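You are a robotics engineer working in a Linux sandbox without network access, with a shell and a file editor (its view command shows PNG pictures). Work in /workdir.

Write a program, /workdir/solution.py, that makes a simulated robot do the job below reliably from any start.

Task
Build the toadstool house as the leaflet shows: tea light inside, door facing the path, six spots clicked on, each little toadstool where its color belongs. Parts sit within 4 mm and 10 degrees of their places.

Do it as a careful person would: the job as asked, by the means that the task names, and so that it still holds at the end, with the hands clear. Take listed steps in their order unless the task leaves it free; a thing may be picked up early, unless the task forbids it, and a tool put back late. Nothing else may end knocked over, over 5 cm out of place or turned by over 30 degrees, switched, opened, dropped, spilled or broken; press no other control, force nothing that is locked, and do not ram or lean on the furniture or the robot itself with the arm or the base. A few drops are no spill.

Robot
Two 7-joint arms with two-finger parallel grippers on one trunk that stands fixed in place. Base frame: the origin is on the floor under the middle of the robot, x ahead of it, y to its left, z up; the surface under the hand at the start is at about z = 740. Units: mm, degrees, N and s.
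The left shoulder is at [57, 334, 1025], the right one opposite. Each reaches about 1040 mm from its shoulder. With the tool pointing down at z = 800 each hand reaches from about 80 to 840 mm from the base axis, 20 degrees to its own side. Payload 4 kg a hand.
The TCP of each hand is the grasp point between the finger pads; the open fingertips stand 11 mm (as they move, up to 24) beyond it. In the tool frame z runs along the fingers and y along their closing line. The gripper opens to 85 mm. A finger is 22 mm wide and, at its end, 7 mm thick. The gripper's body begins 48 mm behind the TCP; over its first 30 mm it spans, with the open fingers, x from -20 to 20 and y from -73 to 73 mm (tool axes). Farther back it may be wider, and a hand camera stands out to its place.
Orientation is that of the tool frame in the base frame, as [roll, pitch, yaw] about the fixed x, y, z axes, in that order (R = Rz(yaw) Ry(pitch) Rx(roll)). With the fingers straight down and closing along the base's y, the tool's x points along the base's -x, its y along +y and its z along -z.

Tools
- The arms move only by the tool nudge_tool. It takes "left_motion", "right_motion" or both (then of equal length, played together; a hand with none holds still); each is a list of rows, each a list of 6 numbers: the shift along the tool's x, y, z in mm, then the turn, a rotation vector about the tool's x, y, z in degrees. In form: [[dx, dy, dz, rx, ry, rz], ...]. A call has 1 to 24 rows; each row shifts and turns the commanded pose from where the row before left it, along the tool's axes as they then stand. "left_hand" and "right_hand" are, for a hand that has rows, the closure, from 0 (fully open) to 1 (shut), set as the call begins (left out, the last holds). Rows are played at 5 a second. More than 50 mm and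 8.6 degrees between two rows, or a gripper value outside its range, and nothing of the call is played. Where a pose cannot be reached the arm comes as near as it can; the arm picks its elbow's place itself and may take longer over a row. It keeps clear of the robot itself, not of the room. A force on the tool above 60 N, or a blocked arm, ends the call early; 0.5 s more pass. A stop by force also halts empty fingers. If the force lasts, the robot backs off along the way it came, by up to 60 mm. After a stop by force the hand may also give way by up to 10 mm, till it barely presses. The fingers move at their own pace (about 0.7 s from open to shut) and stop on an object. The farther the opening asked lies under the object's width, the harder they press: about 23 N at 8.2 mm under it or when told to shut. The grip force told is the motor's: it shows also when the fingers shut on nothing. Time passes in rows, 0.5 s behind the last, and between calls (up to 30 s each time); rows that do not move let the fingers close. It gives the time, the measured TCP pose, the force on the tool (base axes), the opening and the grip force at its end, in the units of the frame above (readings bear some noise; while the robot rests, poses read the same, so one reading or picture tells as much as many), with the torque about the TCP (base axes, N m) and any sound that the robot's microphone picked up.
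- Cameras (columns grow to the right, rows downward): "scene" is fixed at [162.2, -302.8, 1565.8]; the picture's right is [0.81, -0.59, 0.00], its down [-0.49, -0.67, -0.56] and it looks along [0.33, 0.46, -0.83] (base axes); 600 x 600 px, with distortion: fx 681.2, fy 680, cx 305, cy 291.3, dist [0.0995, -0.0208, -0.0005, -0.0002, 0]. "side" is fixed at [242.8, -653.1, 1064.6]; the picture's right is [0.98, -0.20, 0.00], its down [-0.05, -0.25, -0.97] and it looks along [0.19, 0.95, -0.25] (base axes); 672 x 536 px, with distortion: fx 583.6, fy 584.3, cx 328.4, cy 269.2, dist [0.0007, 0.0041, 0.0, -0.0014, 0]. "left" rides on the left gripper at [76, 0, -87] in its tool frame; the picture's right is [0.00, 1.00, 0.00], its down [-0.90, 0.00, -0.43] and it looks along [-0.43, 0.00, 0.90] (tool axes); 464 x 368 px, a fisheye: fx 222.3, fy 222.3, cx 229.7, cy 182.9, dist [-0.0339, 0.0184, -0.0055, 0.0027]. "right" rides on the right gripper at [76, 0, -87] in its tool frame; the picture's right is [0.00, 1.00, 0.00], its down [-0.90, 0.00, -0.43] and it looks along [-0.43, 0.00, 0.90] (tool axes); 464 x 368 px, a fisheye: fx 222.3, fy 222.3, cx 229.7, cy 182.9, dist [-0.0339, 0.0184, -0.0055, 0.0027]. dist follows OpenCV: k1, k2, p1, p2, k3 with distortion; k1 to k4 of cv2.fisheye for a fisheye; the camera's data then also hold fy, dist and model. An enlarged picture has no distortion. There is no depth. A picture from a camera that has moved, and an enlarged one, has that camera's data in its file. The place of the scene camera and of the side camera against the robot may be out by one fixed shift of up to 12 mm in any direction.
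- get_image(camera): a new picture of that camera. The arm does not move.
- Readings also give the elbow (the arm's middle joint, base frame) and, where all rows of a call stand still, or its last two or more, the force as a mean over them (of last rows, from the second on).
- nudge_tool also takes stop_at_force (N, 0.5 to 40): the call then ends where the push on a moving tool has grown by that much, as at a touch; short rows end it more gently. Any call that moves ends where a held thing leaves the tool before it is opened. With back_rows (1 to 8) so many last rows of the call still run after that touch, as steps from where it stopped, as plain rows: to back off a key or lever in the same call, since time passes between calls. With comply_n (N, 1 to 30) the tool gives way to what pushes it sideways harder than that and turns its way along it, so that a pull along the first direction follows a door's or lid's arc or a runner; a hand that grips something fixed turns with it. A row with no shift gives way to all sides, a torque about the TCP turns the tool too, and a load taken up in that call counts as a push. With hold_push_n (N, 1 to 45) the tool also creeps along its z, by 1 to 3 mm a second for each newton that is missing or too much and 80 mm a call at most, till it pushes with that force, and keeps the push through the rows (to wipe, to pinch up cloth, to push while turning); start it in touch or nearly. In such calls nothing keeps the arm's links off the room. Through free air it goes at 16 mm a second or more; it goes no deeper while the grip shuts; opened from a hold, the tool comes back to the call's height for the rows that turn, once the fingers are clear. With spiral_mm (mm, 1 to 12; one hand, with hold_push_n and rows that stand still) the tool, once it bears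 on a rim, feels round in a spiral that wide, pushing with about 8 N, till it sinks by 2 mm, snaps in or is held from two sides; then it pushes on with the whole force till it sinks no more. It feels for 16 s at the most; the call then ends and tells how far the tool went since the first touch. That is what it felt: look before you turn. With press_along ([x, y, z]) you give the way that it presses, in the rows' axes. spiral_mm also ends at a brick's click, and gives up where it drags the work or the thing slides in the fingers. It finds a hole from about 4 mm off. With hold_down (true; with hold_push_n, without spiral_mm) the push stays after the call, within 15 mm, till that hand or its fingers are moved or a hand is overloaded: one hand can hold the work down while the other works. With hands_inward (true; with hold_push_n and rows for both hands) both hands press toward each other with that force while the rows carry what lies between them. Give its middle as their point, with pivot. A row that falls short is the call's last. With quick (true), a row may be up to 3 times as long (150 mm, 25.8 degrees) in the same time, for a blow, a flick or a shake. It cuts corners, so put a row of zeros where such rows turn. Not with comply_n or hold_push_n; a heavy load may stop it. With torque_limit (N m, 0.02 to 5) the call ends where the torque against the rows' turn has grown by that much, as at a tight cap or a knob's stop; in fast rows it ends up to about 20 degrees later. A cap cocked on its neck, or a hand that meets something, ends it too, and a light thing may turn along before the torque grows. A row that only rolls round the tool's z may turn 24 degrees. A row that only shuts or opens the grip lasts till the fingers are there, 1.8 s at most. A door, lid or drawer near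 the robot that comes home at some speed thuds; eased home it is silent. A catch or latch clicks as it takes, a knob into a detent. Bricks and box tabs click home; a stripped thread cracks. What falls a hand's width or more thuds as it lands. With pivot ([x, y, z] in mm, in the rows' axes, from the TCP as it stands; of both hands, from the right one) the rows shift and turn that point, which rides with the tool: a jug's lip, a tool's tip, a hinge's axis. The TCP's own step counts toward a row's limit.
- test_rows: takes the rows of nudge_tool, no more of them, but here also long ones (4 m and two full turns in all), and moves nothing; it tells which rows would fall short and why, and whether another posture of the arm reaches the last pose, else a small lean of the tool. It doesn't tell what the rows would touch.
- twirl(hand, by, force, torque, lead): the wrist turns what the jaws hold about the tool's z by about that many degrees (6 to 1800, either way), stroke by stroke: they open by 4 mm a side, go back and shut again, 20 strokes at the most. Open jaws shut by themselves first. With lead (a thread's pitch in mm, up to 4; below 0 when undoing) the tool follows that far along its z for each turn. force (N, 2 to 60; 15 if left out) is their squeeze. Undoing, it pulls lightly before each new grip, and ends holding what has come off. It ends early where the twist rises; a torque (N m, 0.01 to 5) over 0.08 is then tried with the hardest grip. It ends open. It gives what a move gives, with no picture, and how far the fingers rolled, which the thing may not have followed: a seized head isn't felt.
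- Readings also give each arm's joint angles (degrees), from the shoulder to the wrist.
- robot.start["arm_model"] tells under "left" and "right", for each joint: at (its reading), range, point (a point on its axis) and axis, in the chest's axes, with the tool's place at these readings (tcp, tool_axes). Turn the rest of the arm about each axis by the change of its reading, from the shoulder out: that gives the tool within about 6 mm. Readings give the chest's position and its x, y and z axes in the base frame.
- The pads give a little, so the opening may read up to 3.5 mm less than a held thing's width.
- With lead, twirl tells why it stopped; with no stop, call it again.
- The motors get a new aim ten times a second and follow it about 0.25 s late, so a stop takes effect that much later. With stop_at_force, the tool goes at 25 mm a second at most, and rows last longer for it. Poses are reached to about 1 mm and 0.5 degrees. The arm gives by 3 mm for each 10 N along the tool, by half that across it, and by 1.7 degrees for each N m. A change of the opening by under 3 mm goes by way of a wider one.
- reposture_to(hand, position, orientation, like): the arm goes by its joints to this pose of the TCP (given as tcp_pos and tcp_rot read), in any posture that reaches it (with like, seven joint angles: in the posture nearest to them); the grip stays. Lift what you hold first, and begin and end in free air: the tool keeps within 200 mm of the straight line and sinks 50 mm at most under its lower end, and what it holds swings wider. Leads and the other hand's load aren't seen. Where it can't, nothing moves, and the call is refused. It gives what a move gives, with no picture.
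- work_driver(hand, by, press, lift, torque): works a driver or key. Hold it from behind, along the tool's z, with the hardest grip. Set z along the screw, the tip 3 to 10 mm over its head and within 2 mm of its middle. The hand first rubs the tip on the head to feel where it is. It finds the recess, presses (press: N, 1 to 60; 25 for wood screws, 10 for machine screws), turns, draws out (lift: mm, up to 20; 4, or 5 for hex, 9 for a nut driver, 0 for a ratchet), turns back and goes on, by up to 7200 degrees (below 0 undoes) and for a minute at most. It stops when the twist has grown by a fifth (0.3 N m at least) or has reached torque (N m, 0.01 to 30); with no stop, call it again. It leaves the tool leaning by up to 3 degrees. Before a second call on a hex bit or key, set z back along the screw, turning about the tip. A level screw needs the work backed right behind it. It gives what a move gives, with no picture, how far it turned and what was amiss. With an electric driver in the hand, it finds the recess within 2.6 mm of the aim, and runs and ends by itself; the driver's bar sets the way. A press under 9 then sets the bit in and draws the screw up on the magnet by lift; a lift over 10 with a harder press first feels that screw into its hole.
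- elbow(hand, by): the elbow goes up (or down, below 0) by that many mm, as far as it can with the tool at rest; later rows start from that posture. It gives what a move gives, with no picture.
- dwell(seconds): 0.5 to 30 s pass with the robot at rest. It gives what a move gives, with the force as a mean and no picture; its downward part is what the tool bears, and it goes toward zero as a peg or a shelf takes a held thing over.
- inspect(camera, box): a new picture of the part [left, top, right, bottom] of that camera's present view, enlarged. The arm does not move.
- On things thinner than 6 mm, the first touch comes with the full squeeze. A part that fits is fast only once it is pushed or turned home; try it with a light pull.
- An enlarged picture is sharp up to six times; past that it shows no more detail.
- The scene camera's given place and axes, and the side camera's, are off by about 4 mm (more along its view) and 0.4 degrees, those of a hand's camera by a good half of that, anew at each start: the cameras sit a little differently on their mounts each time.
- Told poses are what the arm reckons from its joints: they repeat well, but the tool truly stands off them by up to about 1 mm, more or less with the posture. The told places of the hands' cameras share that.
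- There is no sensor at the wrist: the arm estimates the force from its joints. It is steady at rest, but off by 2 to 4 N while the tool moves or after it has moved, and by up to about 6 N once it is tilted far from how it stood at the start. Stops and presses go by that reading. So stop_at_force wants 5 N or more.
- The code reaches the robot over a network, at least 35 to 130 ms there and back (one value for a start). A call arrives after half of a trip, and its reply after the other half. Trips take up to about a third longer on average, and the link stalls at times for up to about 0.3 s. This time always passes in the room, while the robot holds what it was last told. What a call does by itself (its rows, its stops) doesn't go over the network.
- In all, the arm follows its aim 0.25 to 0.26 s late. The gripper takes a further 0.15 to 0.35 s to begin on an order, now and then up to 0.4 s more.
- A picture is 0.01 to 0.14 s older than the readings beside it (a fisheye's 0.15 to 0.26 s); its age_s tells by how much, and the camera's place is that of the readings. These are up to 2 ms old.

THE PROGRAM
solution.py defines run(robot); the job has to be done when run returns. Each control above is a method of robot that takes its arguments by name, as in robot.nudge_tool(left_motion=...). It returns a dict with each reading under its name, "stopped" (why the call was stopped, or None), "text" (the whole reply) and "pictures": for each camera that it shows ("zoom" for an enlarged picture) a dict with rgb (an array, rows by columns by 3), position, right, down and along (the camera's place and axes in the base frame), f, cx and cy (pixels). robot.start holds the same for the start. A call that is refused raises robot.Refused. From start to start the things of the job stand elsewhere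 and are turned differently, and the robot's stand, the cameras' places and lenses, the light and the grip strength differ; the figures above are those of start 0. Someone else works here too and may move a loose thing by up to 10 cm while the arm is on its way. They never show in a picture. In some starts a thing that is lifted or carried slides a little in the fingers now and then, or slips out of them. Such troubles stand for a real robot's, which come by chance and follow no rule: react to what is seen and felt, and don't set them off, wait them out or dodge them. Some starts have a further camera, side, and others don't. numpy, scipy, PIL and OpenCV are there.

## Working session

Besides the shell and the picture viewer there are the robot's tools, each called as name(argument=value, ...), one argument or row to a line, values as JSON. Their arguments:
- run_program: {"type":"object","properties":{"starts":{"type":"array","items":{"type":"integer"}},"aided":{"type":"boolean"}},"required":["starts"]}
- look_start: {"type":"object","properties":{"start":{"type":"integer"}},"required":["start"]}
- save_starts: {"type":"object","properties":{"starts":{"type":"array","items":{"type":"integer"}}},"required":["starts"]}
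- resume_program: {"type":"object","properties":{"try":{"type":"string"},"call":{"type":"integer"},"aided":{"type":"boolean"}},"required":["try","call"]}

Start 0 reads:
clock: 0.0
left_tcp_pos: [476.3, 261.3, 995.1]
left_tcp_rot: [-180.0, 0.0, -180.0]
left_force: [0.0, 0.0, 0.0]
left_torque: [0.0, 0.0, 0.0]
left_width: 85.1
left_grip_force: 0.0
left_joint angles: [-33.5, 34.3, -69.5, 92.8, 32.9, 76.3, 139.2]
left_elbow: [248.1, 465.9, 1376.2]
right_tcp_pos: [512.7, -181.3, 1023.5]
right_tcp_rot: [180.0, 0.1, -179.9]
right_force: [0.0, 0.0, 0.0]
right_torque: [0.0, 0.0, 0.0]
right_width: 85.1
right_grip_force: 0.1
right_joint angles: [-9.0, 30.8, -45.7, 78.9, 21.9, 79.3, 143.6]
right_elbow: [267.1, -369.9, 1389.2]
chest position: [-0.2, 0.0, 1024.7]
chest axes: [[1.0, -0.0002, 0.0], [0.0002, 1.0, 0.0], [0.0, 0.0, 1.0]]
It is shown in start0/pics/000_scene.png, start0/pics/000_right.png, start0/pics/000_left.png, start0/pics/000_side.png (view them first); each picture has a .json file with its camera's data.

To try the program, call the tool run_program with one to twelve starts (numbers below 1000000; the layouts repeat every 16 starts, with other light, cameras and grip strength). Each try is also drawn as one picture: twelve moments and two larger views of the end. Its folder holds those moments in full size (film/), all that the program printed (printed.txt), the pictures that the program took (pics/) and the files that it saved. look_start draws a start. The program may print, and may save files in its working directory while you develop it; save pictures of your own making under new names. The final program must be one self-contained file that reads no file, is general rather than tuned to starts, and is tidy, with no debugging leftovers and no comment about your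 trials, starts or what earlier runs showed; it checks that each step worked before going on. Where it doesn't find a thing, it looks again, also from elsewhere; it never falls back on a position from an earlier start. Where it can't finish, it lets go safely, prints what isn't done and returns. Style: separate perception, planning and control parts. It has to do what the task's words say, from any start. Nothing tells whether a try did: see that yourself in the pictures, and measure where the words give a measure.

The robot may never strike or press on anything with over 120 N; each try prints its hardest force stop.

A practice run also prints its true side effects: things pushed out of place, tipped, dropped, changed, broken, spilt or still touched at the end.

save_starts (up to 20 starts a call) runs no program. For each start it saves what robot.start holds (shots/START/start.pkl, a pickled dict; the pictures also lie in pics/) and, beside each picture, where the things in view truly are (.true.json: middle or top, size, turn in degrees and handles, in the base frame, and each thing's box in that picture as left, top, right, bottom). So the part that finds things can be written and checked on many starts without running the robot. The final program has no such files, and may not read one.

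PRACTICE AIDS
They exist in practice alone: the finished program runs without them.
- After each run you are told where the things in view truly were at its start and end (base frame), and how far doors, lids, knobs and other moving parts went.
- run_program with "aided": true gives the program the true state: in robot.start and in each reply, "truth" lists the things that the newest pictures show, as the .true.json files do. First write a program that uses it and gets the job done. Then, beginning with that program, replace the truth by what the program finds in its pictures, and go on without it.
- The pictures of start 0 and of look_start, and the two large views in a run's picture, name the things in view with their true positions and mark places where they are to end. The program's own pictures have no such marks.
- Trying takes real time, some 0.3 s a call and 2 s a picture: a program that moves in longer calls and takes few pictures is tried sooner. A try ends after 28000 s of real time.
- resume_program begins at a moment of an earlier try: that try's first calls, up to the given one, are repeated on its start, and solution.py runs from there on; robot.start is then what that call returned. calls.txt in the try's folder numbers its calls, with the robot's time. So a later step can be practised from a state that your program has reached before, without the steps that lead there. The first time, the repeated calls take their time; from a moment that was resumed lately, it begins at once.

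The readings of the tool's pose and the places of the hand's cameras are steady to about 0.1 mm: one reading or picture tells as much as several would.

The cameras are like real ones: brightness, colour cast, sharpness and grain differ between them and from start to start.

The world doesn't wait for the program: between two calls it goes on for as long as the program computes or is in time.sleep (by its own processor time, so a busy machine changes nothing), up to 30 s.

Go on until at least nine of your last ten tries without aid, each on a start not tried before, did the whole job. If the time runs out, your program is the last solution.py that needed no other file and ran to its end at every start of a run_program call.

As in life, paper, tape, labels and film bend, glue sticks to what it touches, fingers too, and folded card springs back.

```bash
cd /workdir; ls -laR . | head -50; cat start0/pics/*.json; nproc; python3 -c "import cv2, scipy, numpy; print(cv2.__version__, scipy.__version__, numpy.__version__)"; pip list 2>/dev/null
```

```text
.:
total 16
drwxr-xr-x  4 agent agent 4096 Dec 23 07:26 .
drwxr-xr-x 22 root  root  4096 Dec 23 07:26 ..
drwxr-xr-x  2 agent agent 4096 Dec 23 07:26 pics
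drwxr-xr-x  3 agent agent 4096 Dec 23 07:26 start0

./pics:
total 8
drwxr-xr-x 2 agent agent 4096 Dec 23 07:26 .
drwxr-xr-x 4 agent agent 4096 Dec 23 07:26 ..

./start0:
total 12
drwxr-xr-x 3 agent agent 4096 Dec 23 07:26 .
drwxr-xr-x 4 agent agent 4096 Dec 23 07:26 ..
drwxr-xr-x 2 agent agent 4096 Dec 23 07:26 pics

./start0/pics:
total 1596
drwxr-xr-x 2 agent agent   4096 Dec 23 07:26 .
drwxr-xr-x 3 agent agent   4096 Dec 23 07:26 ..
-rw-r--r-- 1 agent agent    267 Jan  1  1970 000_left.json
-rw-r--r-- 1 agent agent 257237 Jan  1  1970 000_left.png
-rw-r--r-- 1 agent agent    272 Jan  1  1970 000_right.json
-rw-r--r-- 1 agent agent 246634 Jan  1  1970 000_right.png
-rw-r--r-- 1 agent agent    276 Jan  1  1970 000_scene.json
-rw-r--r-- 1 agent agent 590297 Jan  1  1970 000_scene.png
-rw-r--r-- 1 agent agent    269 Jan  1  1970 000_side.json
-rw-r--r-- 1 agent agent 504714 Jan  1  1970 000_side.png
{"position": [400.4, 262.4, 1081.9], "right": [0.0015, 1.0, -0.0009], "down": [0.9029, -0.001, 0.43], "along": [0.43, -0.0015, -0.9029], "f": 222.3, "cx": 229.7, "cy": 182.9, "fy": 222.3, "dist": [-0.0339, 0.0184, -0.0055, 0.0027], "model": "fisheye", "age_s": 0.174}{"position": [436.7, -181.8, 1110.6], "right": [-0.0014, 1.0, -0.0003], "down": [0.9025, 0.0014, 0.4306], "along": [0.4306, 0.0003, -0.9025], "f": 222.3, "cx": 229.7, "cy": 182.9, "fy": 222.3, "dist": [-0.0339, 0.0184, -0.0055, 0.0027], "model": "fisheye", "age_s": 0.237}{"position": [162.2, -302.8, 1565.8], "right": [0.8088, -0.588, 0.0], "down": [-0.4852, -0.6674, -0.5649], "along": [0.3322, 0.4569, -0.8252], "f": 681.2, "cx": 305.0, "cy": 291.3, "fy": 680.0, "dist": [0.0995, -0.0208, -0.0005, -0.0002, 0], "model": "radial", "age_s": 0.048}{"position": [242.8, -653.1, 1064.6], "right": [0.9798, -0.2, 0.0], "down":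 [-0.0503, -0.2463, -0.9679], "along": [0.1936, 0.9483, -0.2514], "f": 583.6, "cx": 328.4, "cy": 269.2, "fy": 584.3, "dist": [0.0007, 0.0041, 0.0, -0.0014, 0], "model": "radial", "age_s": 0.109}2
4.12.0 1.16.1 2.3.5
```

View /workdir/start0/pics/000_scene.png

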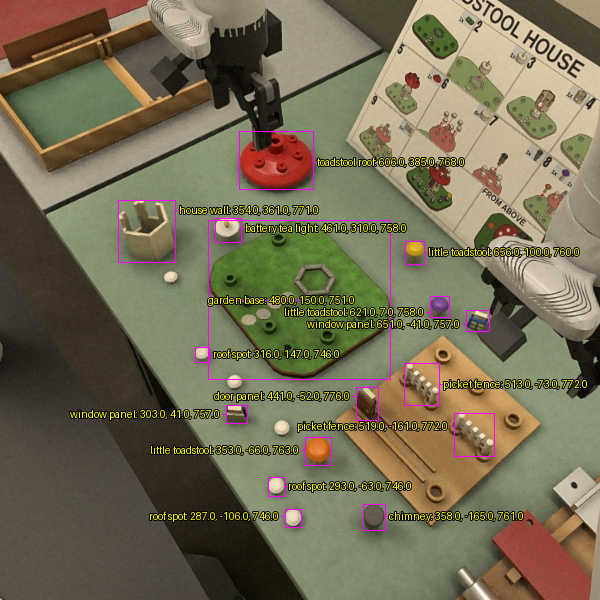

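View /workdir/start0/pics/000_right.png

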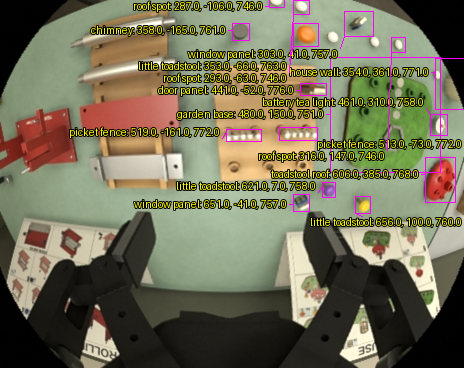

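View /workdir/start0/pics/000_left.png

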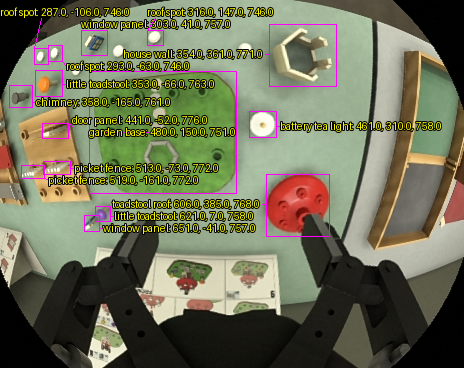

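View /workdir/start0/pics/000_side.png

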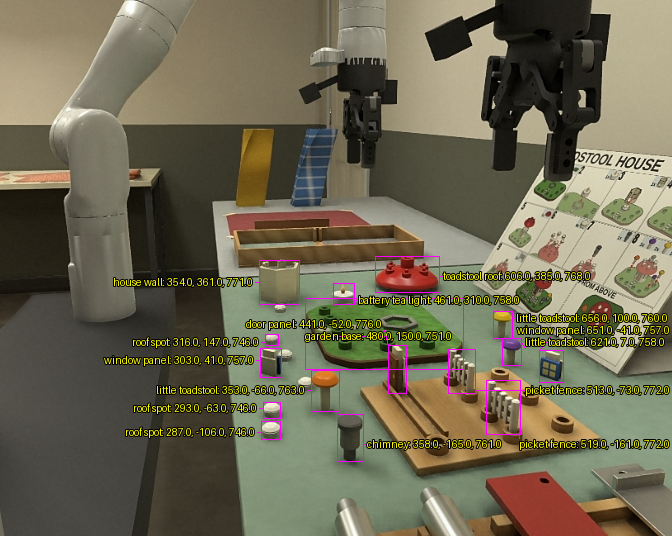

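save_starts(
  starts=[0,1,2,3,4,5,6,7,8,9,10,11,12,13,14,15],
)

```text
shots/0: start.pkl, pics/000_scene.true.json, pics/000_right.true.json, pics/000_left.true.json, pics/000_side.true.json
shots/1: start.pkl, pics/000_scene.true.json, pics/000_right.true.json, pics/000_left.true.json, pics/000_side.true.json
shots/2: start.pkl, pics/000_scene.true.json, pics/000_right.true.json, pics/000_left.true.json, pics/000_side.true.json
shots/3: start.pkl, pics/000_scene.true.json, pics/000_right.true.json, pics/000_left.true.json, pics/000_side.true.json
shots/4: start.pkl, pics/000_scene.true.json, pics/000_right.true.json, pics/000_left.true.json, pics/000_side.true.json
shots/5: start.pkl, pics/000_scene.true.json, pics/000_right.true.json, pics/000_left.true.json, pics/000_side.true.json
shots/6: start.pkl, pics/000_scene.true.json, pics/000_right.true.json, pics/000_left.true.json, pics/000_side.true.json
shots/7: start.pkl, pics/000_scene.true.json, pics/000_right.true.json, pics/000_left.true.json, pics/000_side.true.json
shots/8: start.pkl, pics/000_scene.true.json, pics/000_right.true.json, pics/000_left.true.json, pics/000_side.true.json
shots/9: start.pkl, pics/000_scene.true.json, pics/000_right.true.json, pics/000_left.true.json, pics/000_side.true.json
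shots/10: start.pkl, pics/000_scene.true.json, pics/000_right.true.json, pics/000_left.true.json, pics/000_side.true.json
shots/11: start.pkl, pics/000_scene.true.json, pics/000_right.true.json, pics/000_left.true.json, pics/000_side.true.json
shots/12: start.pkl, pics/000_scene.true.json, pics/000_right.true.json, pics/000_left.true.json, pics/000_side.true.json
shots/13: start.pkl, pics/000_scene.true.json, pics/000_right.true.json, pics/000_left.true.json, pics/000_side.true.json
shots/14: start.pkl, pics/000_scene.true.json, pics/000_right.true.json, pics/000_left.true.json, pics/000_side.true.json
shots/15: start.pkl, pics/000_scene.true.json, pics/000_right.true.json, pics/000_left.true.json, pics/000_side.true.json
```

```bash
cd /workdir; ls -R shots | head -40; cat shots/0/pics/000_scene.true.json; free -g
```

```text
shots:
0
1
10
11
12
13
14
15
2
3
4
5
6
7
8
9

shots/0:
pics
start.pkl

shots/0/pics:
000_left.json
000_left.png
000_left.true.json
000_right.json
000_right.png
000_right.true.json
000_scene.json
000_scene.png
000_scene.true.json
000_side.json
000_side.png
000_side.true.json

shots/1:
pics
start.pkl

{"time_s": 0.0, "things": [{"name": "garden base", "centre": [480.0, 150.0, 751.0], "size": [240.0, 200.0, 23.0], "yaw": -90.0, "tilt": 0, "foot_top_z": [740.0, 763.0], "box": [208, 220, 390, 379]}, {"name": "battery tea light", "centre": [461.0, 310.0, 758.0], "size": [38.0, 38.0, 36.0], "yaw": -100.0, "tilt": 0, "foot_top_z": [740.0, 776.0], "box": [215, 218, 241, 242]}, {"name": "house wall", "centre": [354.0, 361.0, 771.0], "size": [75.0, 65.0, 62.0], "yaw": -166.0, "tilt": 0, "foot_top_z": [740.0, 802.0], "box": [118, 200, 175, 262]}, {"name": "door panel", "centre": [441.0, -52.0, 776.0], "size": [25.0, 12.0, 52.0], "yaw": -86.0, "tilt": 0, "foot_top_z":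 [750.0, 802.0], "box": [356, 387, 378, 420]}, {"name": "window panel", "centre": [651.0, -41.0, 757.0], "size": [25.0, 12.0, 33.0], "yaw": -60.0, "tilt": 0, "foot_top_z": [740.0, 773.0], "box": [466, 310, 489, 331]}, {"name": "window panel", "centre": [303.0, 41.0, 757.0], "size": [25.0, 12.0, 33.0], "yaw": 139.0, "tilt": 0, "foot_top_z": [740.0, 773.0], "box": [226, 405, 247, 423]}, {"name": "toadstool roof", "centre": [606.0, 385.0, 768.0], "size": [122.0, 122.0, 56.0], "yaw": 9.0, "tilt": 0, "foot_top_z": [740.0, 796.0], "box": [239, 131, 313, 189]}, {"name": "chimney", "centre": [358.0, -165.0, 761.0], "size": [24.0, 24.0, 42.0], "yaw": 1.0, "tilt": 0, "foot_top_z": [740.0, 782.0], "box": [363, 504, 385, 530]}, {"name": "little toadstool", "centre": [353.0, -66.0, 763.0], "size": [31.0, 31.0, 46.0], "yaw": 25.0, "tilt": 0, "foot_top_z": [740.0, 786.0], "box": [305, 437, 331, 465]}, {"name": "little toadstool", "centre": [656.0, 100.0, 760.0], "size": [27.0, 27.0, 40.0], "yaw": 149.0, "tilt": 0, "foot_top_z": [740.0, 780.0], "box": [405, 241, 424, 264]}, {"name": "little toadstool", "centre": [621.0, 7.0, 758.0], "size": [25.0, 25.0, 36.0], "yaw": 101.0, "tilt": 0, "foot_top_z": [740.0, 776.0], "box": [430, 296, 449, 317]}, {"name": "picket fence", "centre": [513.0, -73.0, 772.0], "size": [52.0, 8.0, 44.0], "yaw": -86.0, "tilt": 0, "foot_top_z": [750.0, 794.0], "box": [404, 363, 439, 405]}, {"name": "picket fence", "centre": [519.0, -161.0, 772.0], "size": [52.0, 8.0, 44.0], "yaw": -86.0, "tilt": 0, "foot_top_z": [750.0, 794.0], "box": [454, 413, 494, 456]}, {"name": "roof spot", "centre": [293.0, -63.0, 746.0], "size": [19.0, 19.0, 12.0], "yaw": 32.0, "tilt": 0, "foot_top_z": [740.0, 752.0], "box": [268, 477, 284, 496]}, {"name": "roof spot", "centre": [316.0, 147.0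, 746.0], "size": [19.0, 19.0, 12.0], "yaw": -88.0, "tilt": 0, "foot_top_z": [740.0, 752.0], "box": [195, 347, 209, 362]}, {"name": "roof spot", "centre": [287.0, -106.0, 746.0], "size": [19.0, 19.0, 12.0], "yaw": -59.0, "tilt": 0, "foot_top_z": [740.0, 752.0], "box": [285, 509, 301, 527]}]}               total        used        free      shared  buff/cache   available
Mem:               3           0           3           0           0           3
Swap:              0           0           0
```

```bash
cd /workdir; python3 -c "
import pickle, numpy as np
from PIL import Image
s=pickle.load(open('shots/0/start.pkl','rb'))
for k,v in s.items():
    if k=='pictures':
        for c,p in v.items(): print(c,{a:(b if a!='rgb' else b.shape) for a,b in p.items()})
    else: print(k,v)
for g in range(4):
    W=Image.new('RGB',(1200,1200))
    for i in range(4):
        W.paste(Image.open(f'shots/{g*4+i}/pics/000_scene.png'),(600*(i%2),600*(i//2)))
    W.save(f'/tmp/g{g}.png')
"
```

```text
stopped None
text clock: 0.0
left_tcp_pos: [476.3, 261.3, 995.1]
left_tcp_rot: [-180.0, 0.0, -180.0]
left_force: [0.0, 0.0, 0.0]
left_torque: [0.0, 0.0, 0.0]
left_width: 85.1
left_grip_force: 0.0
left_joint angles: [-33.5, 34.3, -69.5, 92.8, 32.9, 76.3, 139.2]
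left_elbow: [248.1, 465.9, 1376.2]
right_tcp_pos: [512.7, -181.3, 1023.5]
right_tcp_rot: [180.0, 0.1, -179.9]
right_force: [0.0, 0.0, 0.0]
right_torque: [0.0, 0.0, 0.0]
right_width: 85.1
right_grip_force: 0.1
right_joint angles: [-9.0, 30.8, -45.7, 78.9, 21.9, 79.3, 143.6]
right_elbow: [267.1, -369.9, 1389.2]
chest position: [-0.2, 0.0, 1024.7]
chest axes: [[1.0, -0.0002, 0.0], [0.0002, 1.0, 0.0], [0.0, 0.0, 1.0]]
clock 0.0
left_tcp_pos [476.3, 261.3, 995.1]
left_tcp_rot [-180.0, 0.0, -180.0]
left_force [0.0, 0.0, 0.0]
left_torque [0.0, 0.0, 0.0]
left_width 85.1
left_grip_force 0.0
left_joint angles [-33.5, 34.3, -69.5, 92.8, 32.9, 76.3, 139.2]
left_elbow [248.1, 465.9, 1376.2]
right_tcp_pos [512.7, -181.3, 1023.5]
right_tcp_rot [180.0, 0.1, -179.9]
right_force [0.0, 0.0, 0.0]
right_torque [0.0, 0.0, 0.0]
right_width 85.1
right_grip_force 0.1
right_joint angles [-9.0, 30.8, -45.7, 78.9, 21.9, 79.3, 143.6]
right_elbow [267.1, -369.9, 1389.2]
chest position [-0.2, 0.0, 1024.7]
chest axes [[1.0, -0.0002, 0.0], [0.0002, 1.0, 0.0], [0.0, 0.0, 1.0]]
scene {'position': array([ 162.2, -302.8, 1565.8]), 'right': array([ 0.8088, -0.588 ,  0.    ]), 'down': array([-0.4852, -0.6674, -0.5649]), 'along': array([ 0.3322,  0.4569, -0.8252]), 'f': 681.2, 'cx': 305.0, 'cy': 291.3, 'fy': 680.0, 'dist': array([ 0.0995, -0.0208, -0.0005, -0.0002,  0.    ]), 'model': 'radial', 'age_s': 0.048, 'rgb': (600, 600, 3)}
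right {'position': array([ 436.7, -181.8, 1110.6]), 'right': array([-1.4e-03,  1.0e+00, -3.0e-04]), 'down': array([0.9025, 0.0014, 0.4306]), 'along': array([ 4.306e-01,  3.000e-04, -9.025e-01]), 'f': 222.3, 'cx': 229.7, 'cy': 182.9, 'fy': 222.3, 'dist': array([-0.0339,  0.0184, -0.0055,  0.0027]), 'model': 'fisheye', 'age_s': 0.237, 'rgb': (368, 464, 3)}
left {'position': array([ 400.4,  262.4, 1081.9]), 'right': array([ 1.5e-03,  1.0e+00, -9.0e-04]), 'down': array([ 0.9029, -0.001 ,  0.43  ]), 'along': array([ 0.43  , -0.0015, -0.9029]), 'f': 222.3, 'cx': 229.7, 'cy': 182.9, 'fy': 222.3, 'dist': array([-0.0339,  0.0184, -0.0055,  0.0027]), 'model': 'fisheye', 'age_s': 0.174, 'rgb': (368, 464, 3)}
side {'position': array([ 242.8, -653.1, 1064.6]), 'right': array([ 0.9798, -0.2   ,  0.    ]), 'down': array([-0.0503, -0.2463, -0.9679]), 'along': array([ 0.1936,  0.9483, -0.2514]), 'f': 583.6, 'cx': 328.4, 'cy': 269.2, 'fy': 584.3, 'dist': array([ 0.0007,  0.0041,  0.    , -0.0014,  0.    ]), 'model': 'radial', 'age_s': 0.109, 'rgb': (536, 672, 3)}
arm_model {'left': {'at': [-33.51, 34.29, -69.47, 92.77, 32.91, 76.26, 139.17], 'range': [[-175.0, 175.0], [-126.0, 126.0], [-175.0, 175.0], [2.0, 145.0], [-175.0, 175.0], [-117.0, 117.0], [-175.0, 175.0]], 'point': [[60.0, 330.0, -128.4], [57.0, 334.5, 0.0], [152.3, 405.2, 173.8], [248.3, 466.1, 351.0], [398.6, 329.1, 304.9], [476.4, 261.7, 279.7], [476.3, 261.6, 112.3]], 'axis': [[0.0, 0.0, -1.0], [-0.5521, 0.8338, 0.0], [0.4698, 0.3111, 0.8262], [0.4514, 0.7196, -0.5276], [0.735, -0.6351, -0.2373], [0.6539, 0.7566, 0.0002], [0.0003, 0.0, -1.0]], 'slides': [False, False, False, False, False, False, False], 'tcp': [476.4, 261.6, -29.8], 'tool_axes': [[-1.0, 0.0, -0.0003], [0.0, 1.0, 0.0], [0.0003, 0.0, -1.0]]}, 'right': {'at': [-9.04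, 30.75, -45.67, 78.88, 21.86, 79.29, 143.62], 'range': [[-175.0, 175.0], [-126.0, 126.0], [-175.0, 175.0], [2.0, 145.0], [-175.0, 175.0], [-117.0, 117.0], [-175.0, 175.0]], 'point': [[60.0, -330.0, -128.4], [59.2, -335.3, 0.0], [164.4, -358.5, 180.8], [267.4, -370.4, 363.9], [428.9, -243.5, 327.7], [512.4, -181.4, 308.2], [512.5, -181.1, 140.7]], 'axis': [[0.0, 0.0, 1.0], [0.1572, 0.9876, 0.0], [-0.5049, 0.0804, -0.8594], [-0.4972, 0.7868, 0.3657], [-0.7897, -0.585, 0.1848], [-0.5953, 0.8035, -0.0002], [-0.0009, -0.0004, 1.0]], 'slides': [False, False, False, False, False, False, False], 'tcp': [512.6, -181.1, -1.3], 'tool_axes': [[-1.0, -0.0027, -0.0009], [-0.0027, 1.0, 0.0004], [0.0009, 0.0004, -1.0]]}}
```

View /tmp/g0.png

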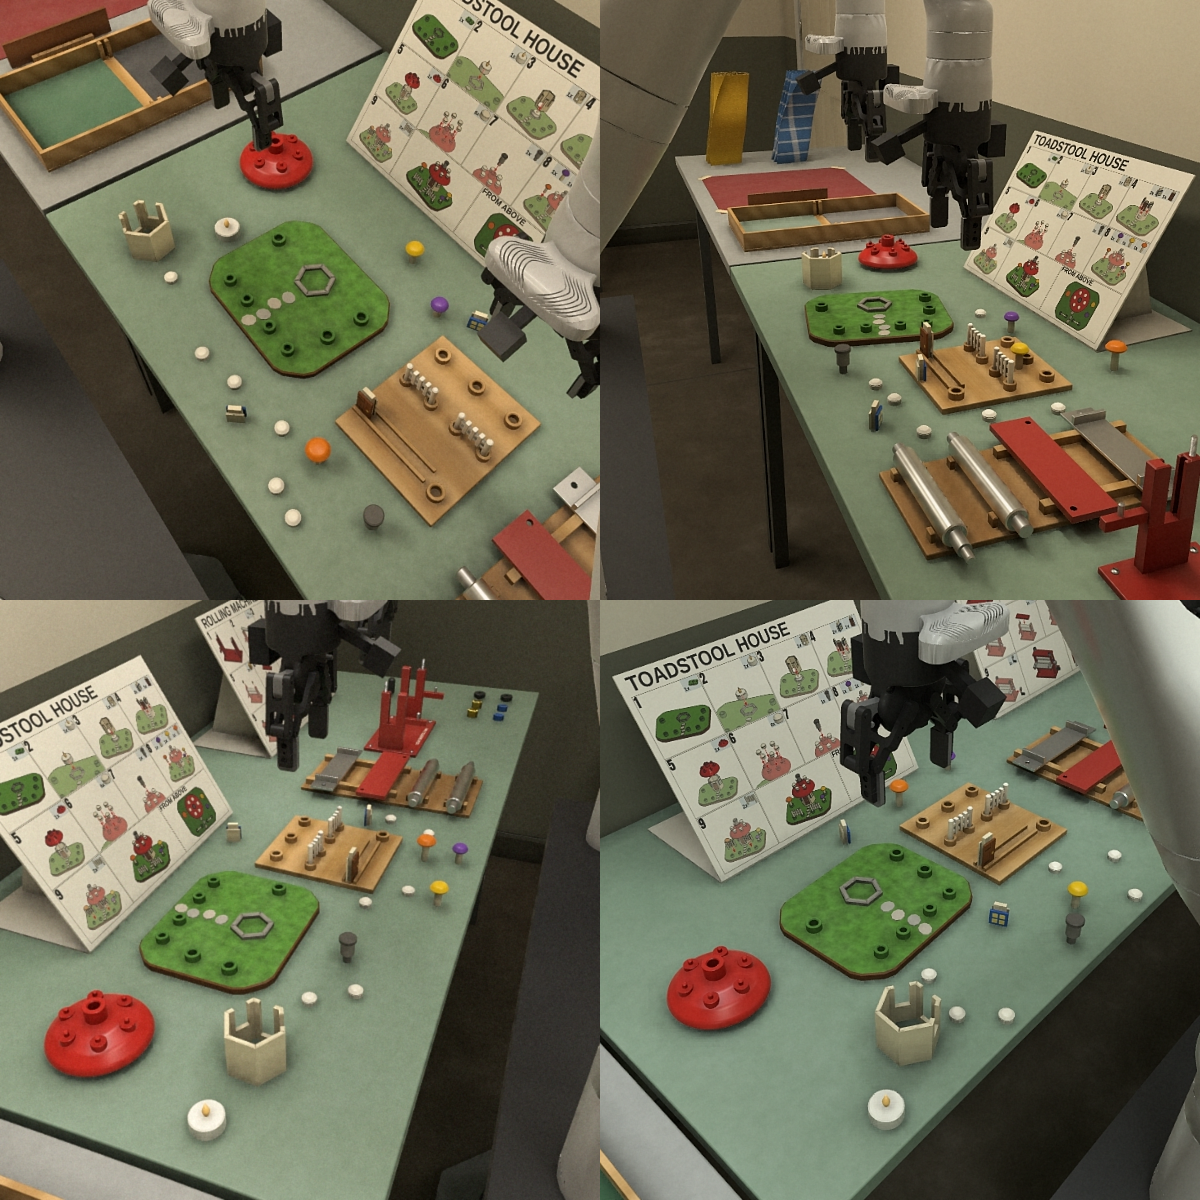

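View /tmp/g1.png

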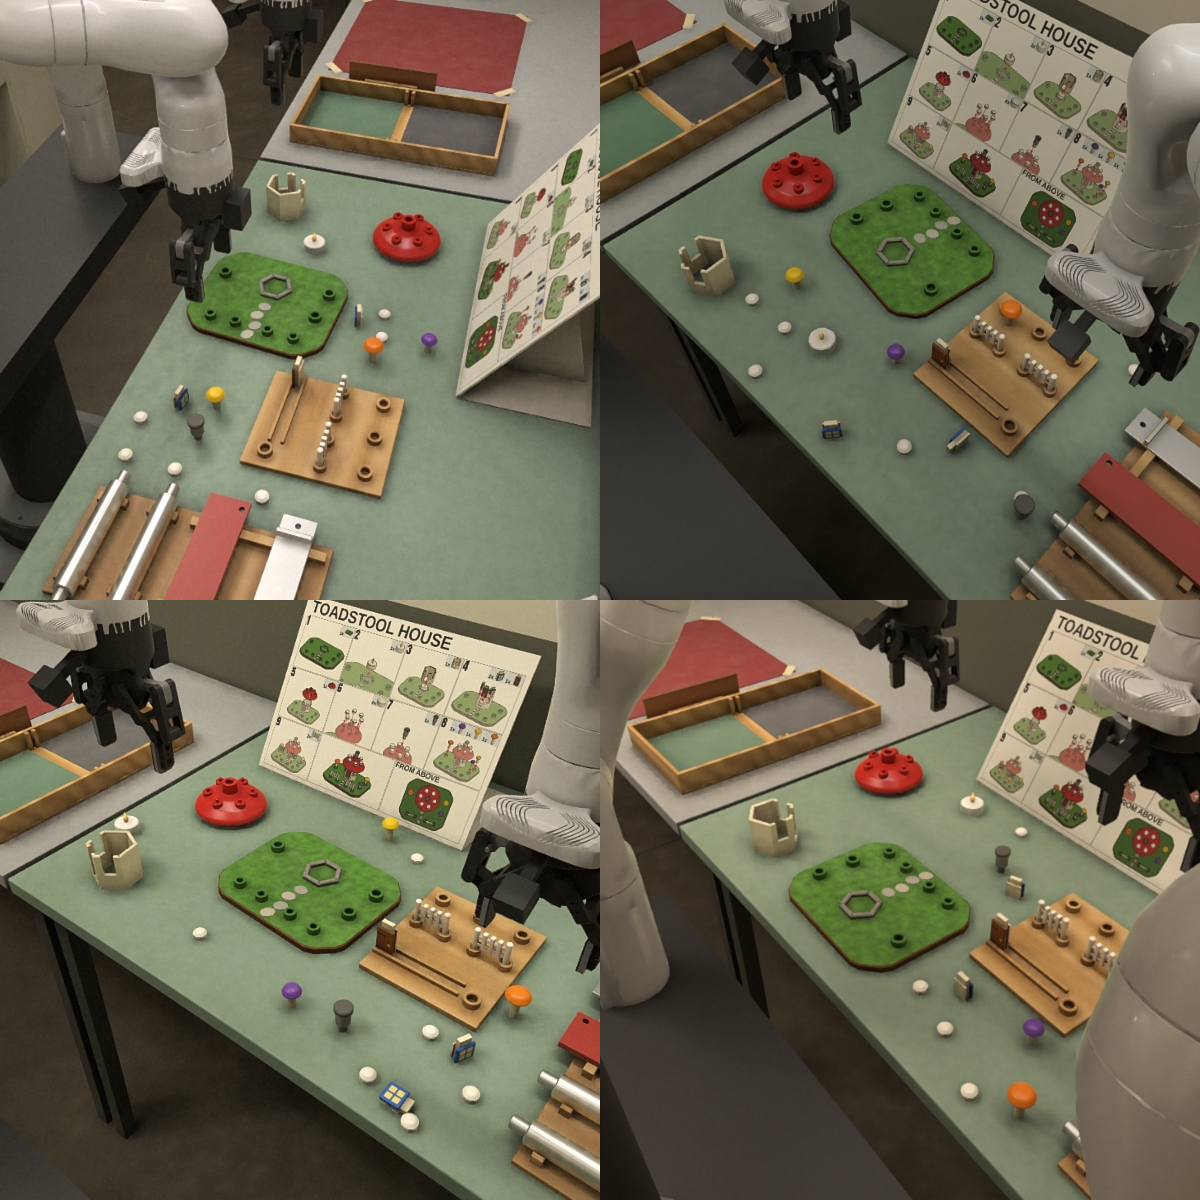

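View /tmp/g2.png

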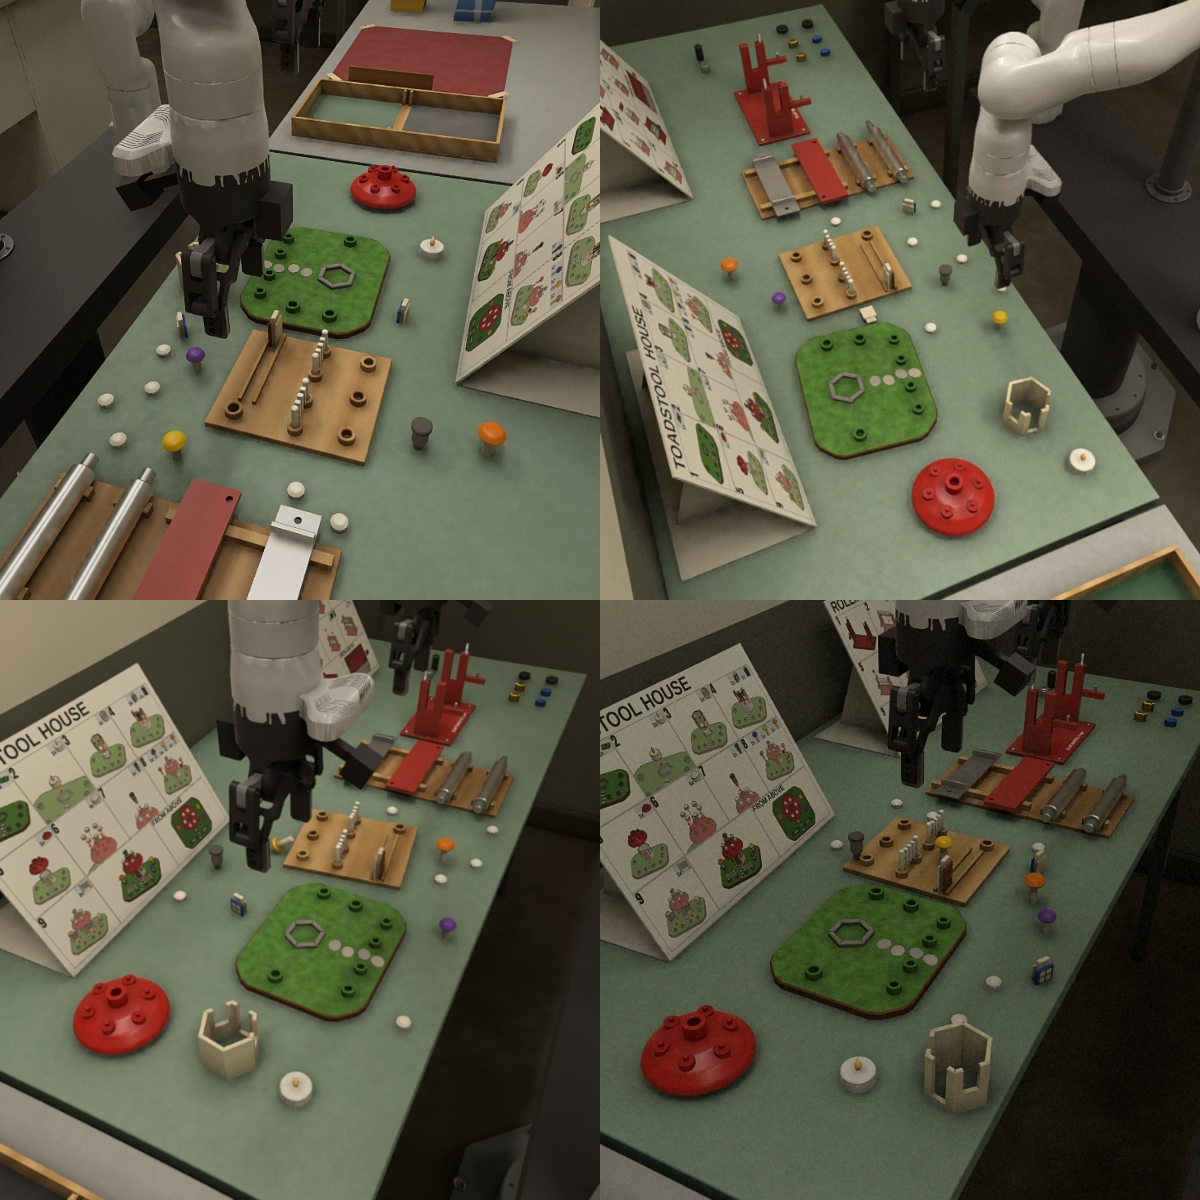

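View /tmp/g3.png

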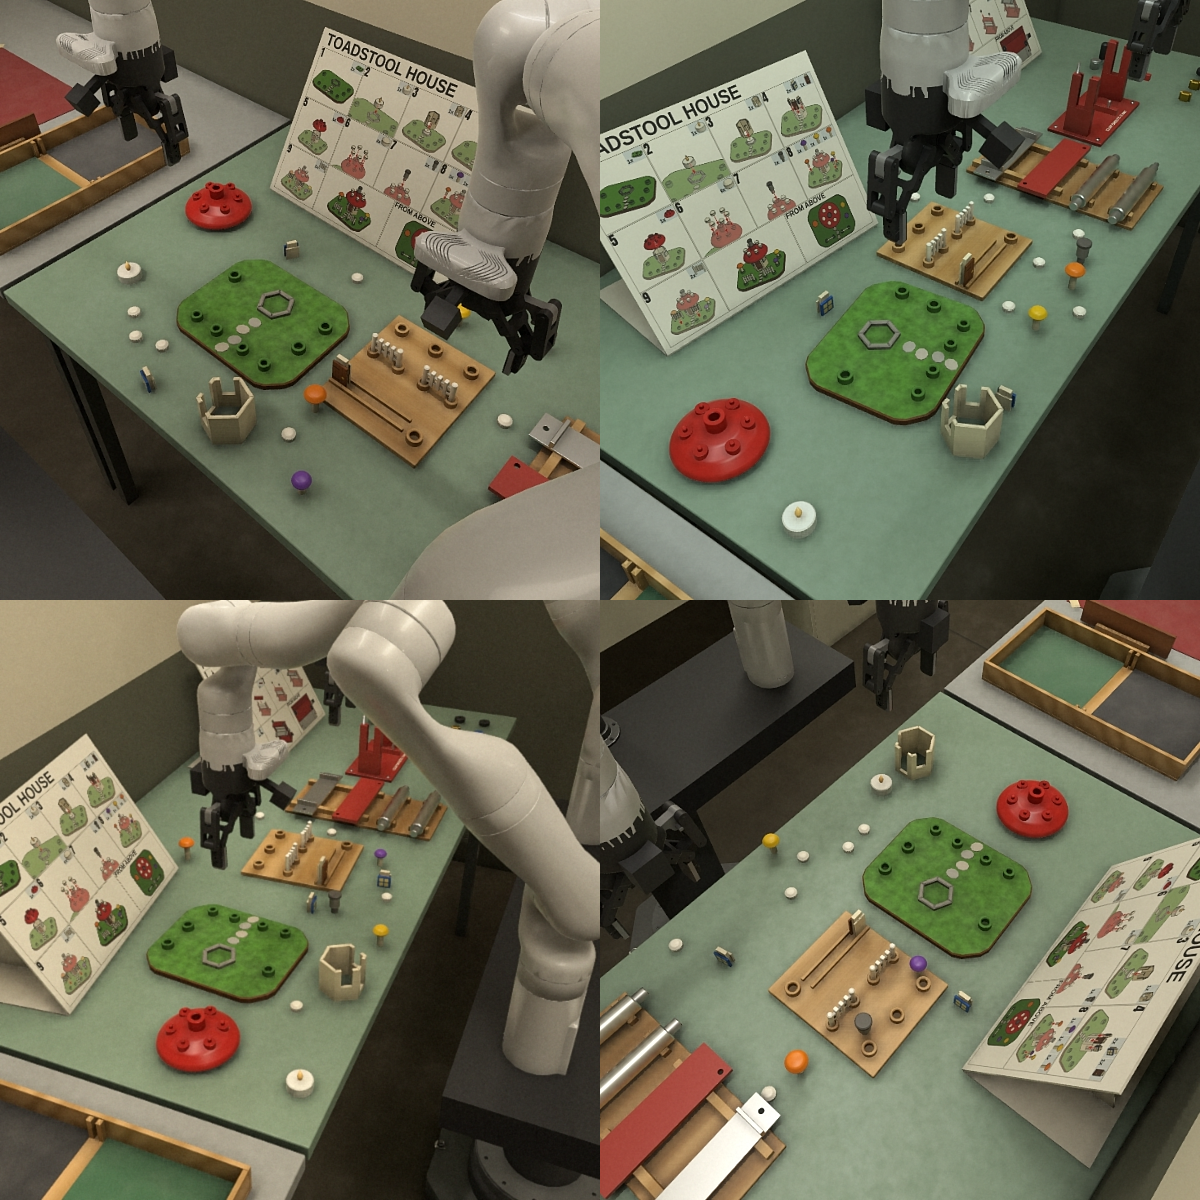

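```bash
cd /workdir; python3 -c "
import json,glob,pickle
for i in range(16):
    T={}
    for f in glob.glob(f'shots/{i}/pics/*.true.json'):
        for t in json.load(open(f))['things']:
            T[(t['name'],tuple(t['centre']))]=t
    s=pickle.load(open(f'shots/{i}/start.pkl','rb'))
    print('==',i,s['left_tcp_pos'],s['right_tcp_pos'],s['chest position'],list(s['pictures']), s['pictures']['left']['f'],s['pictures']['left']['rgb'].shape,s['pictures']['left']['model'])
    print(' | '.join('%s %d,%d,%d y%d%s'%(k[0].split()[0][:5]+k[0].split()[-1][:2],*k[1],t['yaw'],(' TILT%d'%t['tilt'] if t['tilt'] else '')) for k,t in sorted(T.items())))
"
```

```text
== 0 [476.3, 261.3, 995.1] [512.7, -181.3, 1023.5] [-0.2, 0.0, 1024.7] ['scene', 'right', 'left', 'side'] 222.3 (368, 464, 3) fisheye
batteli 461,310,758 y-100 | chimnch 358,-165,761 y1 | doorpa 441,-52,776 y-86 | gardeba 480,150,751 y-90 | housewa 354,361,771 y-166 | littlto 353,-66,763 y25 | littlto 621,7,758 y101 | littlto 656,100,760 y149 | pickefe 513,-73,772 y-86 | pickefe 519,-161,772 y-86 | roofsp 287,-106,746 y-59 | roofsp 293,-63,746 y32 | roofsp 316,147,746 y-88 | toadsro 606,385,768 y9 | windopa 303,41,757 y139 | windopa 651,-41,757 y-60
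== 1 [515.5, 173.0, 1042.0] [518.3, -163.3, 1012.0] [0.0, -0.0, 1024.8] ['scene', 'right', 'left', 'side'] 222.3 (368, 464, 3) fisheye
batteli 528,492,758 y-178 | chimnch 435,37,761 y-48 | doorpa 563,27,776 y-90 | gardeba 544,206,751 y-10 | housewa 501,404,771 y160 | littlto 675,-58,770 y-143 | littlto 734,79,758 y180 | littlto 815,-92,763 y-119 | pickefe 634,-86,772 y-90 | pickefe 634,2,772 y-90 | roofsp 466,-23,746 y128 | roofsp 483,-164,746 y88 | roofsp 579,-156,746 y3 | toadsro 657,473,768 y27 | windopa 433,-121,757 y57 | windopa 529,-36,767 y77
== 2 [442.6, 123.9, 1046.8] [475.5, -264.7, 1039.5] [0.1, -0.1, 1024.9] ['scene', 'right', 'left', 'side'] 222.3 (368, 464, 3) fisheye
batteli 442,406,758 y44 | chimnch 385,114,761 y-46 | doorpa 435,-61,776 y-91 | gardeba 558,106,751 y89 | housewa 429,311,771 y-4 | littlto 291,-179,758 y-42 | littlto 299,-53,760 y-12 | littlto 344,-167,763 y96 | pickefe 503,-176,772 y-91 | pickefe 505,-88,772 y-91 | roofsp 354,-243,746 y-2 | roofsp 356,171,746 y124 | roofsp 429,-272,746 y-63 | toadsro 611,346,768 y-52 | windopa 465,-252,757 y102 | windopa 664,-115,757 y22
== 3 [439.9, 319.5, 1046.8] [375.3, -24.2, 1026.8] [-0.1, 0.2, 1025.0] ['scene', 'right', 'left', 'side'] 222.3 (368, 464, 3) fisheye
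batteli 338,464,758 y42 | chimnch 338,119,761 y-147 | doorpa 515,79,776 y-90 | gardeba 571,247,751 y-86 | housewa 385,380,771 y-3 | littlto 373,58,760 y-98 | littlto 722,45,763 y-58 | littlto 737,-94,758 y-50 | pickefe 585,-34,772 y-90 | pickefe 585,54,772 y-90 | roofsp 323,-13,746 y38 | roofsp 390,-71,746 y101 | roofsp 438,11,746 y121 | toadsro 601,486,768 y-43 | windopa 430,155,757 y-155 | windopa 719,170,757 y-29
== 4 [480.4, 254.3, 1044.1] [516.3, -170.6, 1034.5] [-0.0, 0.2, 1024.7] ['scene', 'right', 'left', 'side'] 222.3 (368, 464, 3) fisheye
batteli 537,229,758 y178 | chimnch 493,-217,761 y130 | doorpa 603,-88,776 y-89 | gardeba 504,67,751 y-4 | housewa 455,319,771 y149 | littlto 500,-160,760 y-31 | littlto 698,-5,763 y-39 | littlto 777,41,758 y-94 | pickefe 674,-113,772 y-89 | pickefe 675,-201,772 y-89 | roofsp 402,-211,746 y29 | roofsp 410,-276,746 y144 | roofsp 485,-278,746 y21 | toadsro 692,289,768 y70 | windopa 447,-168,757 y84 | windopa 657,71,757 y-76
== 5 [506.1, 197.3, 1018.2] [477.1, -261.5, 1000.9] [-0.1, -0.2, 1024.9] ['scene', 'right', 'left', 'side'] 222.3 (368, 464, 3) fisheye
batteli 372,74,758 y147 | chimnch 380,-282,761 y159 | doorpa 465,-71,776 y-90 | gardeba 589,109,751 y81 | housewa 331,284,771 y-117 | littlto 412,179,760 y42 | littlto 426,-21,758 y-8 | littlto 582,-96,773 y0 | pickefe 535,-184,772 y-90 | pickefe 535,-96,772 y-90 | roofsp 341,-121,746 y-94 | roofsp 396,-272,746 y-77 | roofsp 647,-269,746 y25 | toadsro 553,342,768 y-65 | windopa 290,-40,757 y-38 | windopa 393,-166,752 y87 TILT90
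== 6 [462.0, 287.2, 1029.6] [513.9, -176.6, 980.5] [-0.2, -0.0, 1024.8] ['scene', 'right', 'left', 'side'] 222.3 (368, 464, 3) fisheye
batteli 593,516,758 y-18 | chimnch 481,2,761 y-176 | doorpa 615,29,776 y-90 | gardeba 659,193,751 y-94 | housewa 506,437,771 y-113 | littlto 472,73,758 y-70 | littlto 628,-148,763 y27 | littlto 837,169,760 y-55 | pickefe 685,-84,772 y-90 | pickefe 685,4,772 y-90 | roofsp 443,-61,746 y15 | roofsp 494,-162,746 y68 | roofsp 539,-85,746 y-147 | toadsro 743,426,768 y128 | windopa 437,-104,746 y-179 TILT90 | windopa 535,-128,757 y-24
== 7 [550.5, 365.8, 980.7] [448.6, -100.7, 1044.3] [0.1, 0.2, 1025.0] ['scene', 'right', 'left', 'side'] 222.3 (368, 464, 3) fisheye
batteli 659,351,758 y-133 | chimnch 584,201,761 y63 | doorpa 465,79,776 y-90 | gardeba 393,254,751 y88 | housewa 350,471,771 y57 | littlto 311,-115,763 y52 | littlto 391,-56,758 y-35 | littlto 498,-100,760 y48 | pickefe 535,-34,772 y-90 | pickefe 535,54,772 y-90 | roofsp 286,-64,746 y-34 | roofsp 339,89,746 y-96 | roofsp 427,-108,746 y131 | toadsro 607,516,768 y-21 | windopa 377,51,757 y88 | windopa 561,148,757 y110
== 8 [442.6, 125.9, 1076.9] [488.8, -237.6, 982.0] [0.1, 0.1, 1024.8] ['scene', 'right', 'left', 'side'] 222.3 (368, 464, 3) fisheye
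batteli 639,206,758 y94 | chimnch 680,-178,761 y38 | doorpa 465,-71,776 y-90 | gardeba 480,86,751 y-89 | housewa 317,20,771 y-167 | littlto 377,-140,758 y-113 | littlto 412,-274,760 y0 | littlto 756,-163,763 y-74 | pickefe 535,-184,772 y-90 | pickefe 535,-96,772 y-90 | roofsp 292,-226,746 y-93 | roofsp 337,-275,746 y76 | roofsp 338,-191,746 y87 | toadsro 528,361,768 y76 | windopa 329,-82,757 y121 | windopa 623,36,757 y-96
== 9 [490.2, 234.5, 990.9] [439.8, -135.4, 1069.9] [0.0, -0.0, 1024.7] ['scene', 'right', 'left', 'side'] 222.3 (368, 464, 3) fisheye
batteli 430,470,758 y-168 | chimnch 466,57,761 y-155 | doorpa 565,29,776 y-90 | gardeba 683,213,751 y-97 | housewa 469,363,771 y173 | littlto 423,187,760 y122 | littlto 758,-5,758 y84 | littlto 818,-106,763 y-45 | pickefe 635,-84,772 y-90 | pickefe 635,4,772 y-90 | roofsp 411,16,746 y0 | roofsp 479,-60,746 y161 | roofsp 595,-169,746 y146 | toadsro 634,446,768 y50 | windopa 451,-143,757 y-44 | windopa 622,77,746 y179 TILT90
== 10 [483.2, 248.5, 1049.5] [502.9, -206.7, 1031.9] [0.1, 0.0, 1024.7] ['scene', 'right', 'left', 'side'] 222.3 (368, 464, 3) fisheye
batteli 426,334,758 y123 | chimnch 733,15,761 y52 | doorpa 479,-74,776 y-81 | gardeba 496,104,751 y-90 | housewa 523,322,771 y-8 | littlto 342,5,758 y-152 | littlto 399,-166,763 y-170 | littlto 656,-75,758 y-16 TILT125 | pickefe 553,-88,772 y-81 | pickefe 567,-175,772 y-81 | roofsp 344,184,746 y-179 | roofsp 386,-115,746 y-149 | roofsp 526,-265,746 y-67 | toadsro 679,335,768 y-132 | windopa 646,91,757 y166 | windopa 690,-218,746 y98 TILT90
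== 11 [501.2, 210.2, 1044.3] [520.1, -157.7, 1022.6] [-0.2, 0.1, 1024.9] ['scene', 'right', 'left', 'side'] 222.3 (368, 464, 3) fisheye
batteli 497,386,758 y48 | chimnch 716,17,771 y-4 | doorpa 565,29,776 y-90 | gardeba 596,183,751 y-89 | housewa 399,346,771 y167 | littlto 408,46,758 y98 | littlto 447,-12,763 y-108 | littlto 599,-39,770 y100 | pickefe 635,-84,772 y-90 | pickefe 635,4,772 y-90 | roofsp 437,259,746 y-62 | roofsp 487,-147,746 y-105 | roofsp 676,-160,746 y85 | toadsro 667,438,768 y54 | windopa 379,140,757 y-121 | windopa 468,-92,757 y78
== 12 [507.6, 327.8, 995.1] [508.2, -191.9, 980.2] [0.1, 0.1, 1024.9] ['scene', 'right', 'left', 'side'] 222.3 (368, 464, 3) fisheye
batteli 456,384,758 y7 | chimnch 763,-200,761 y170 | doorpa 515,-21,776 y-90 | gardeba 530,150,751 y-90 | housewa 365,53,771 y-168 | littlto 357,-87,758 y-46 | littlto 459,-20,763 y147 | littlto 725,-82,760 y-33 | pickefe 585,-134,772 y-90 | pickefe 585,-46,772 y-90 | roofsp 378,269,746 y171 | roofsp 404,-22,746 y47 | roofsp 407,312,746 y83 | toadsro 672,401,768 y8 | windopa 335,184,757 y-108 | windopa 671,218,757 y150
== 13 [483.7, 247.8, 1075.0] [416.0, -195.9, 1074.4] [0.1, -0.0, 1024.8] ['scene', 'right', 'left', 'side'] 222.3 (368, 464, 3) fisheye
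batteli 511,452,758 y-158 | chimnch 437,-159,761 y16 | doorpa 561,-3,776 y-90 | gardeba 573,166,751 y-84 | housewa 411,239,771 y86 | littlto 423,-93,763 y-148 | littlto 429,18,760 y93 | littlto 825,-125,758 y-100 | pickefe 631,-27,772 y-90 | pickefe 632,-115,772 y-90 | roofsp 389,-45,746 y1 | roofsp 468,-218,746 y117 | roofsp 481,4,746 y-126 | toadsro 664,423,768 y45 | windopa 399,170,757 y1 | windopa 708,162,757 y-94
== 14 [532.0, 332.0, 982.4] [528.3, -126.2, 1017.6] [0.0, -0.0, 1024.9] ['scene', 'right', 'left', 'side'] 222.3 (368, 464, 3) fisheye
batteli 349,522,758 y-100 | chimnch 447,122,761 y64 | doorpa 497,53,776 y-87 | gardeba 572,297,751 y-4 | housewa 365,306,771 y-89 | littlto 342,181,760 y98 | littlto 418,-57,758 y0 | littlto 779,65,763 y176 | pickefe 569,32,772 y-87 | pickefe 574,-56,772 y-87 | roofsp 371,48,746 y-118 | roofsp 413,380,746 y-57 | roofsp 547,-132,746 y165 | toadsro 518,503,768 y27 | windopa 389,8,757 y-174 | windopa 487,131,757 y-85
== 15 [487.8, 239.7, 1007.1] [505.5, -199.9, 1015.5] [-0.1, 0.1, 1024.8] ['scene', 'right', 'left', 'side'] 222.3 (368, 464, 3) fisheye
batteli 425,247,758 y79 | chimnch 703,-108,771 y-68 | doorpa 590,2,776 y-89 | gardeba 640,159,751 y-177 | housewa 436,326,771 y0 | littlto 379,27,760 y-154 | littlto 669,-201,763 y-97 | littlto 703,9,768 y22 | pickefe 661,-21,772 y-89 | pickefe 663,-109,772 y-89 | roofsp 395,-188,746 y-12 | roofsp 465,155,746 y134 | roofsp 661,-251,746 y120 | toadsro 660,371,768 y-22 | windopa 470,-156,757 y10 | windopa 783,13,757 y2
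```

```bash
cd /workdir; cat > solution.py <<'EOF'
import numpy as np, pickle
def run(robot):
    print(robot.start.get('truth'))
    for box in ([255,0,545,290],[285,20,385,120],[345,20,445,120],[395,35,495,135],[440,50,540,150],[265,75,365,175],[325,75,425,175],[370,90,470,190],[420,110,520,210],[255,120,355,220],[300,135,400,235],[380,150,480,250],
                [80,215,180,315],[185,165,285,265],[210,220,310,320],[290,220,400,330],[355,285,455,385],[400,285,510,395],[340,440,440,540],[270,360,370,460],[390,410,490,510]):
        r=robot.inspect(camera='scene',box=box)
        print({k:v for k,v in r['pictures']['zoom'].items() if k!='rgb'}, r['pictures']['zoom']['rgb'].shape)
    print(r.keys()); print(r['text'])
EOF
```

```text
(no output)
```

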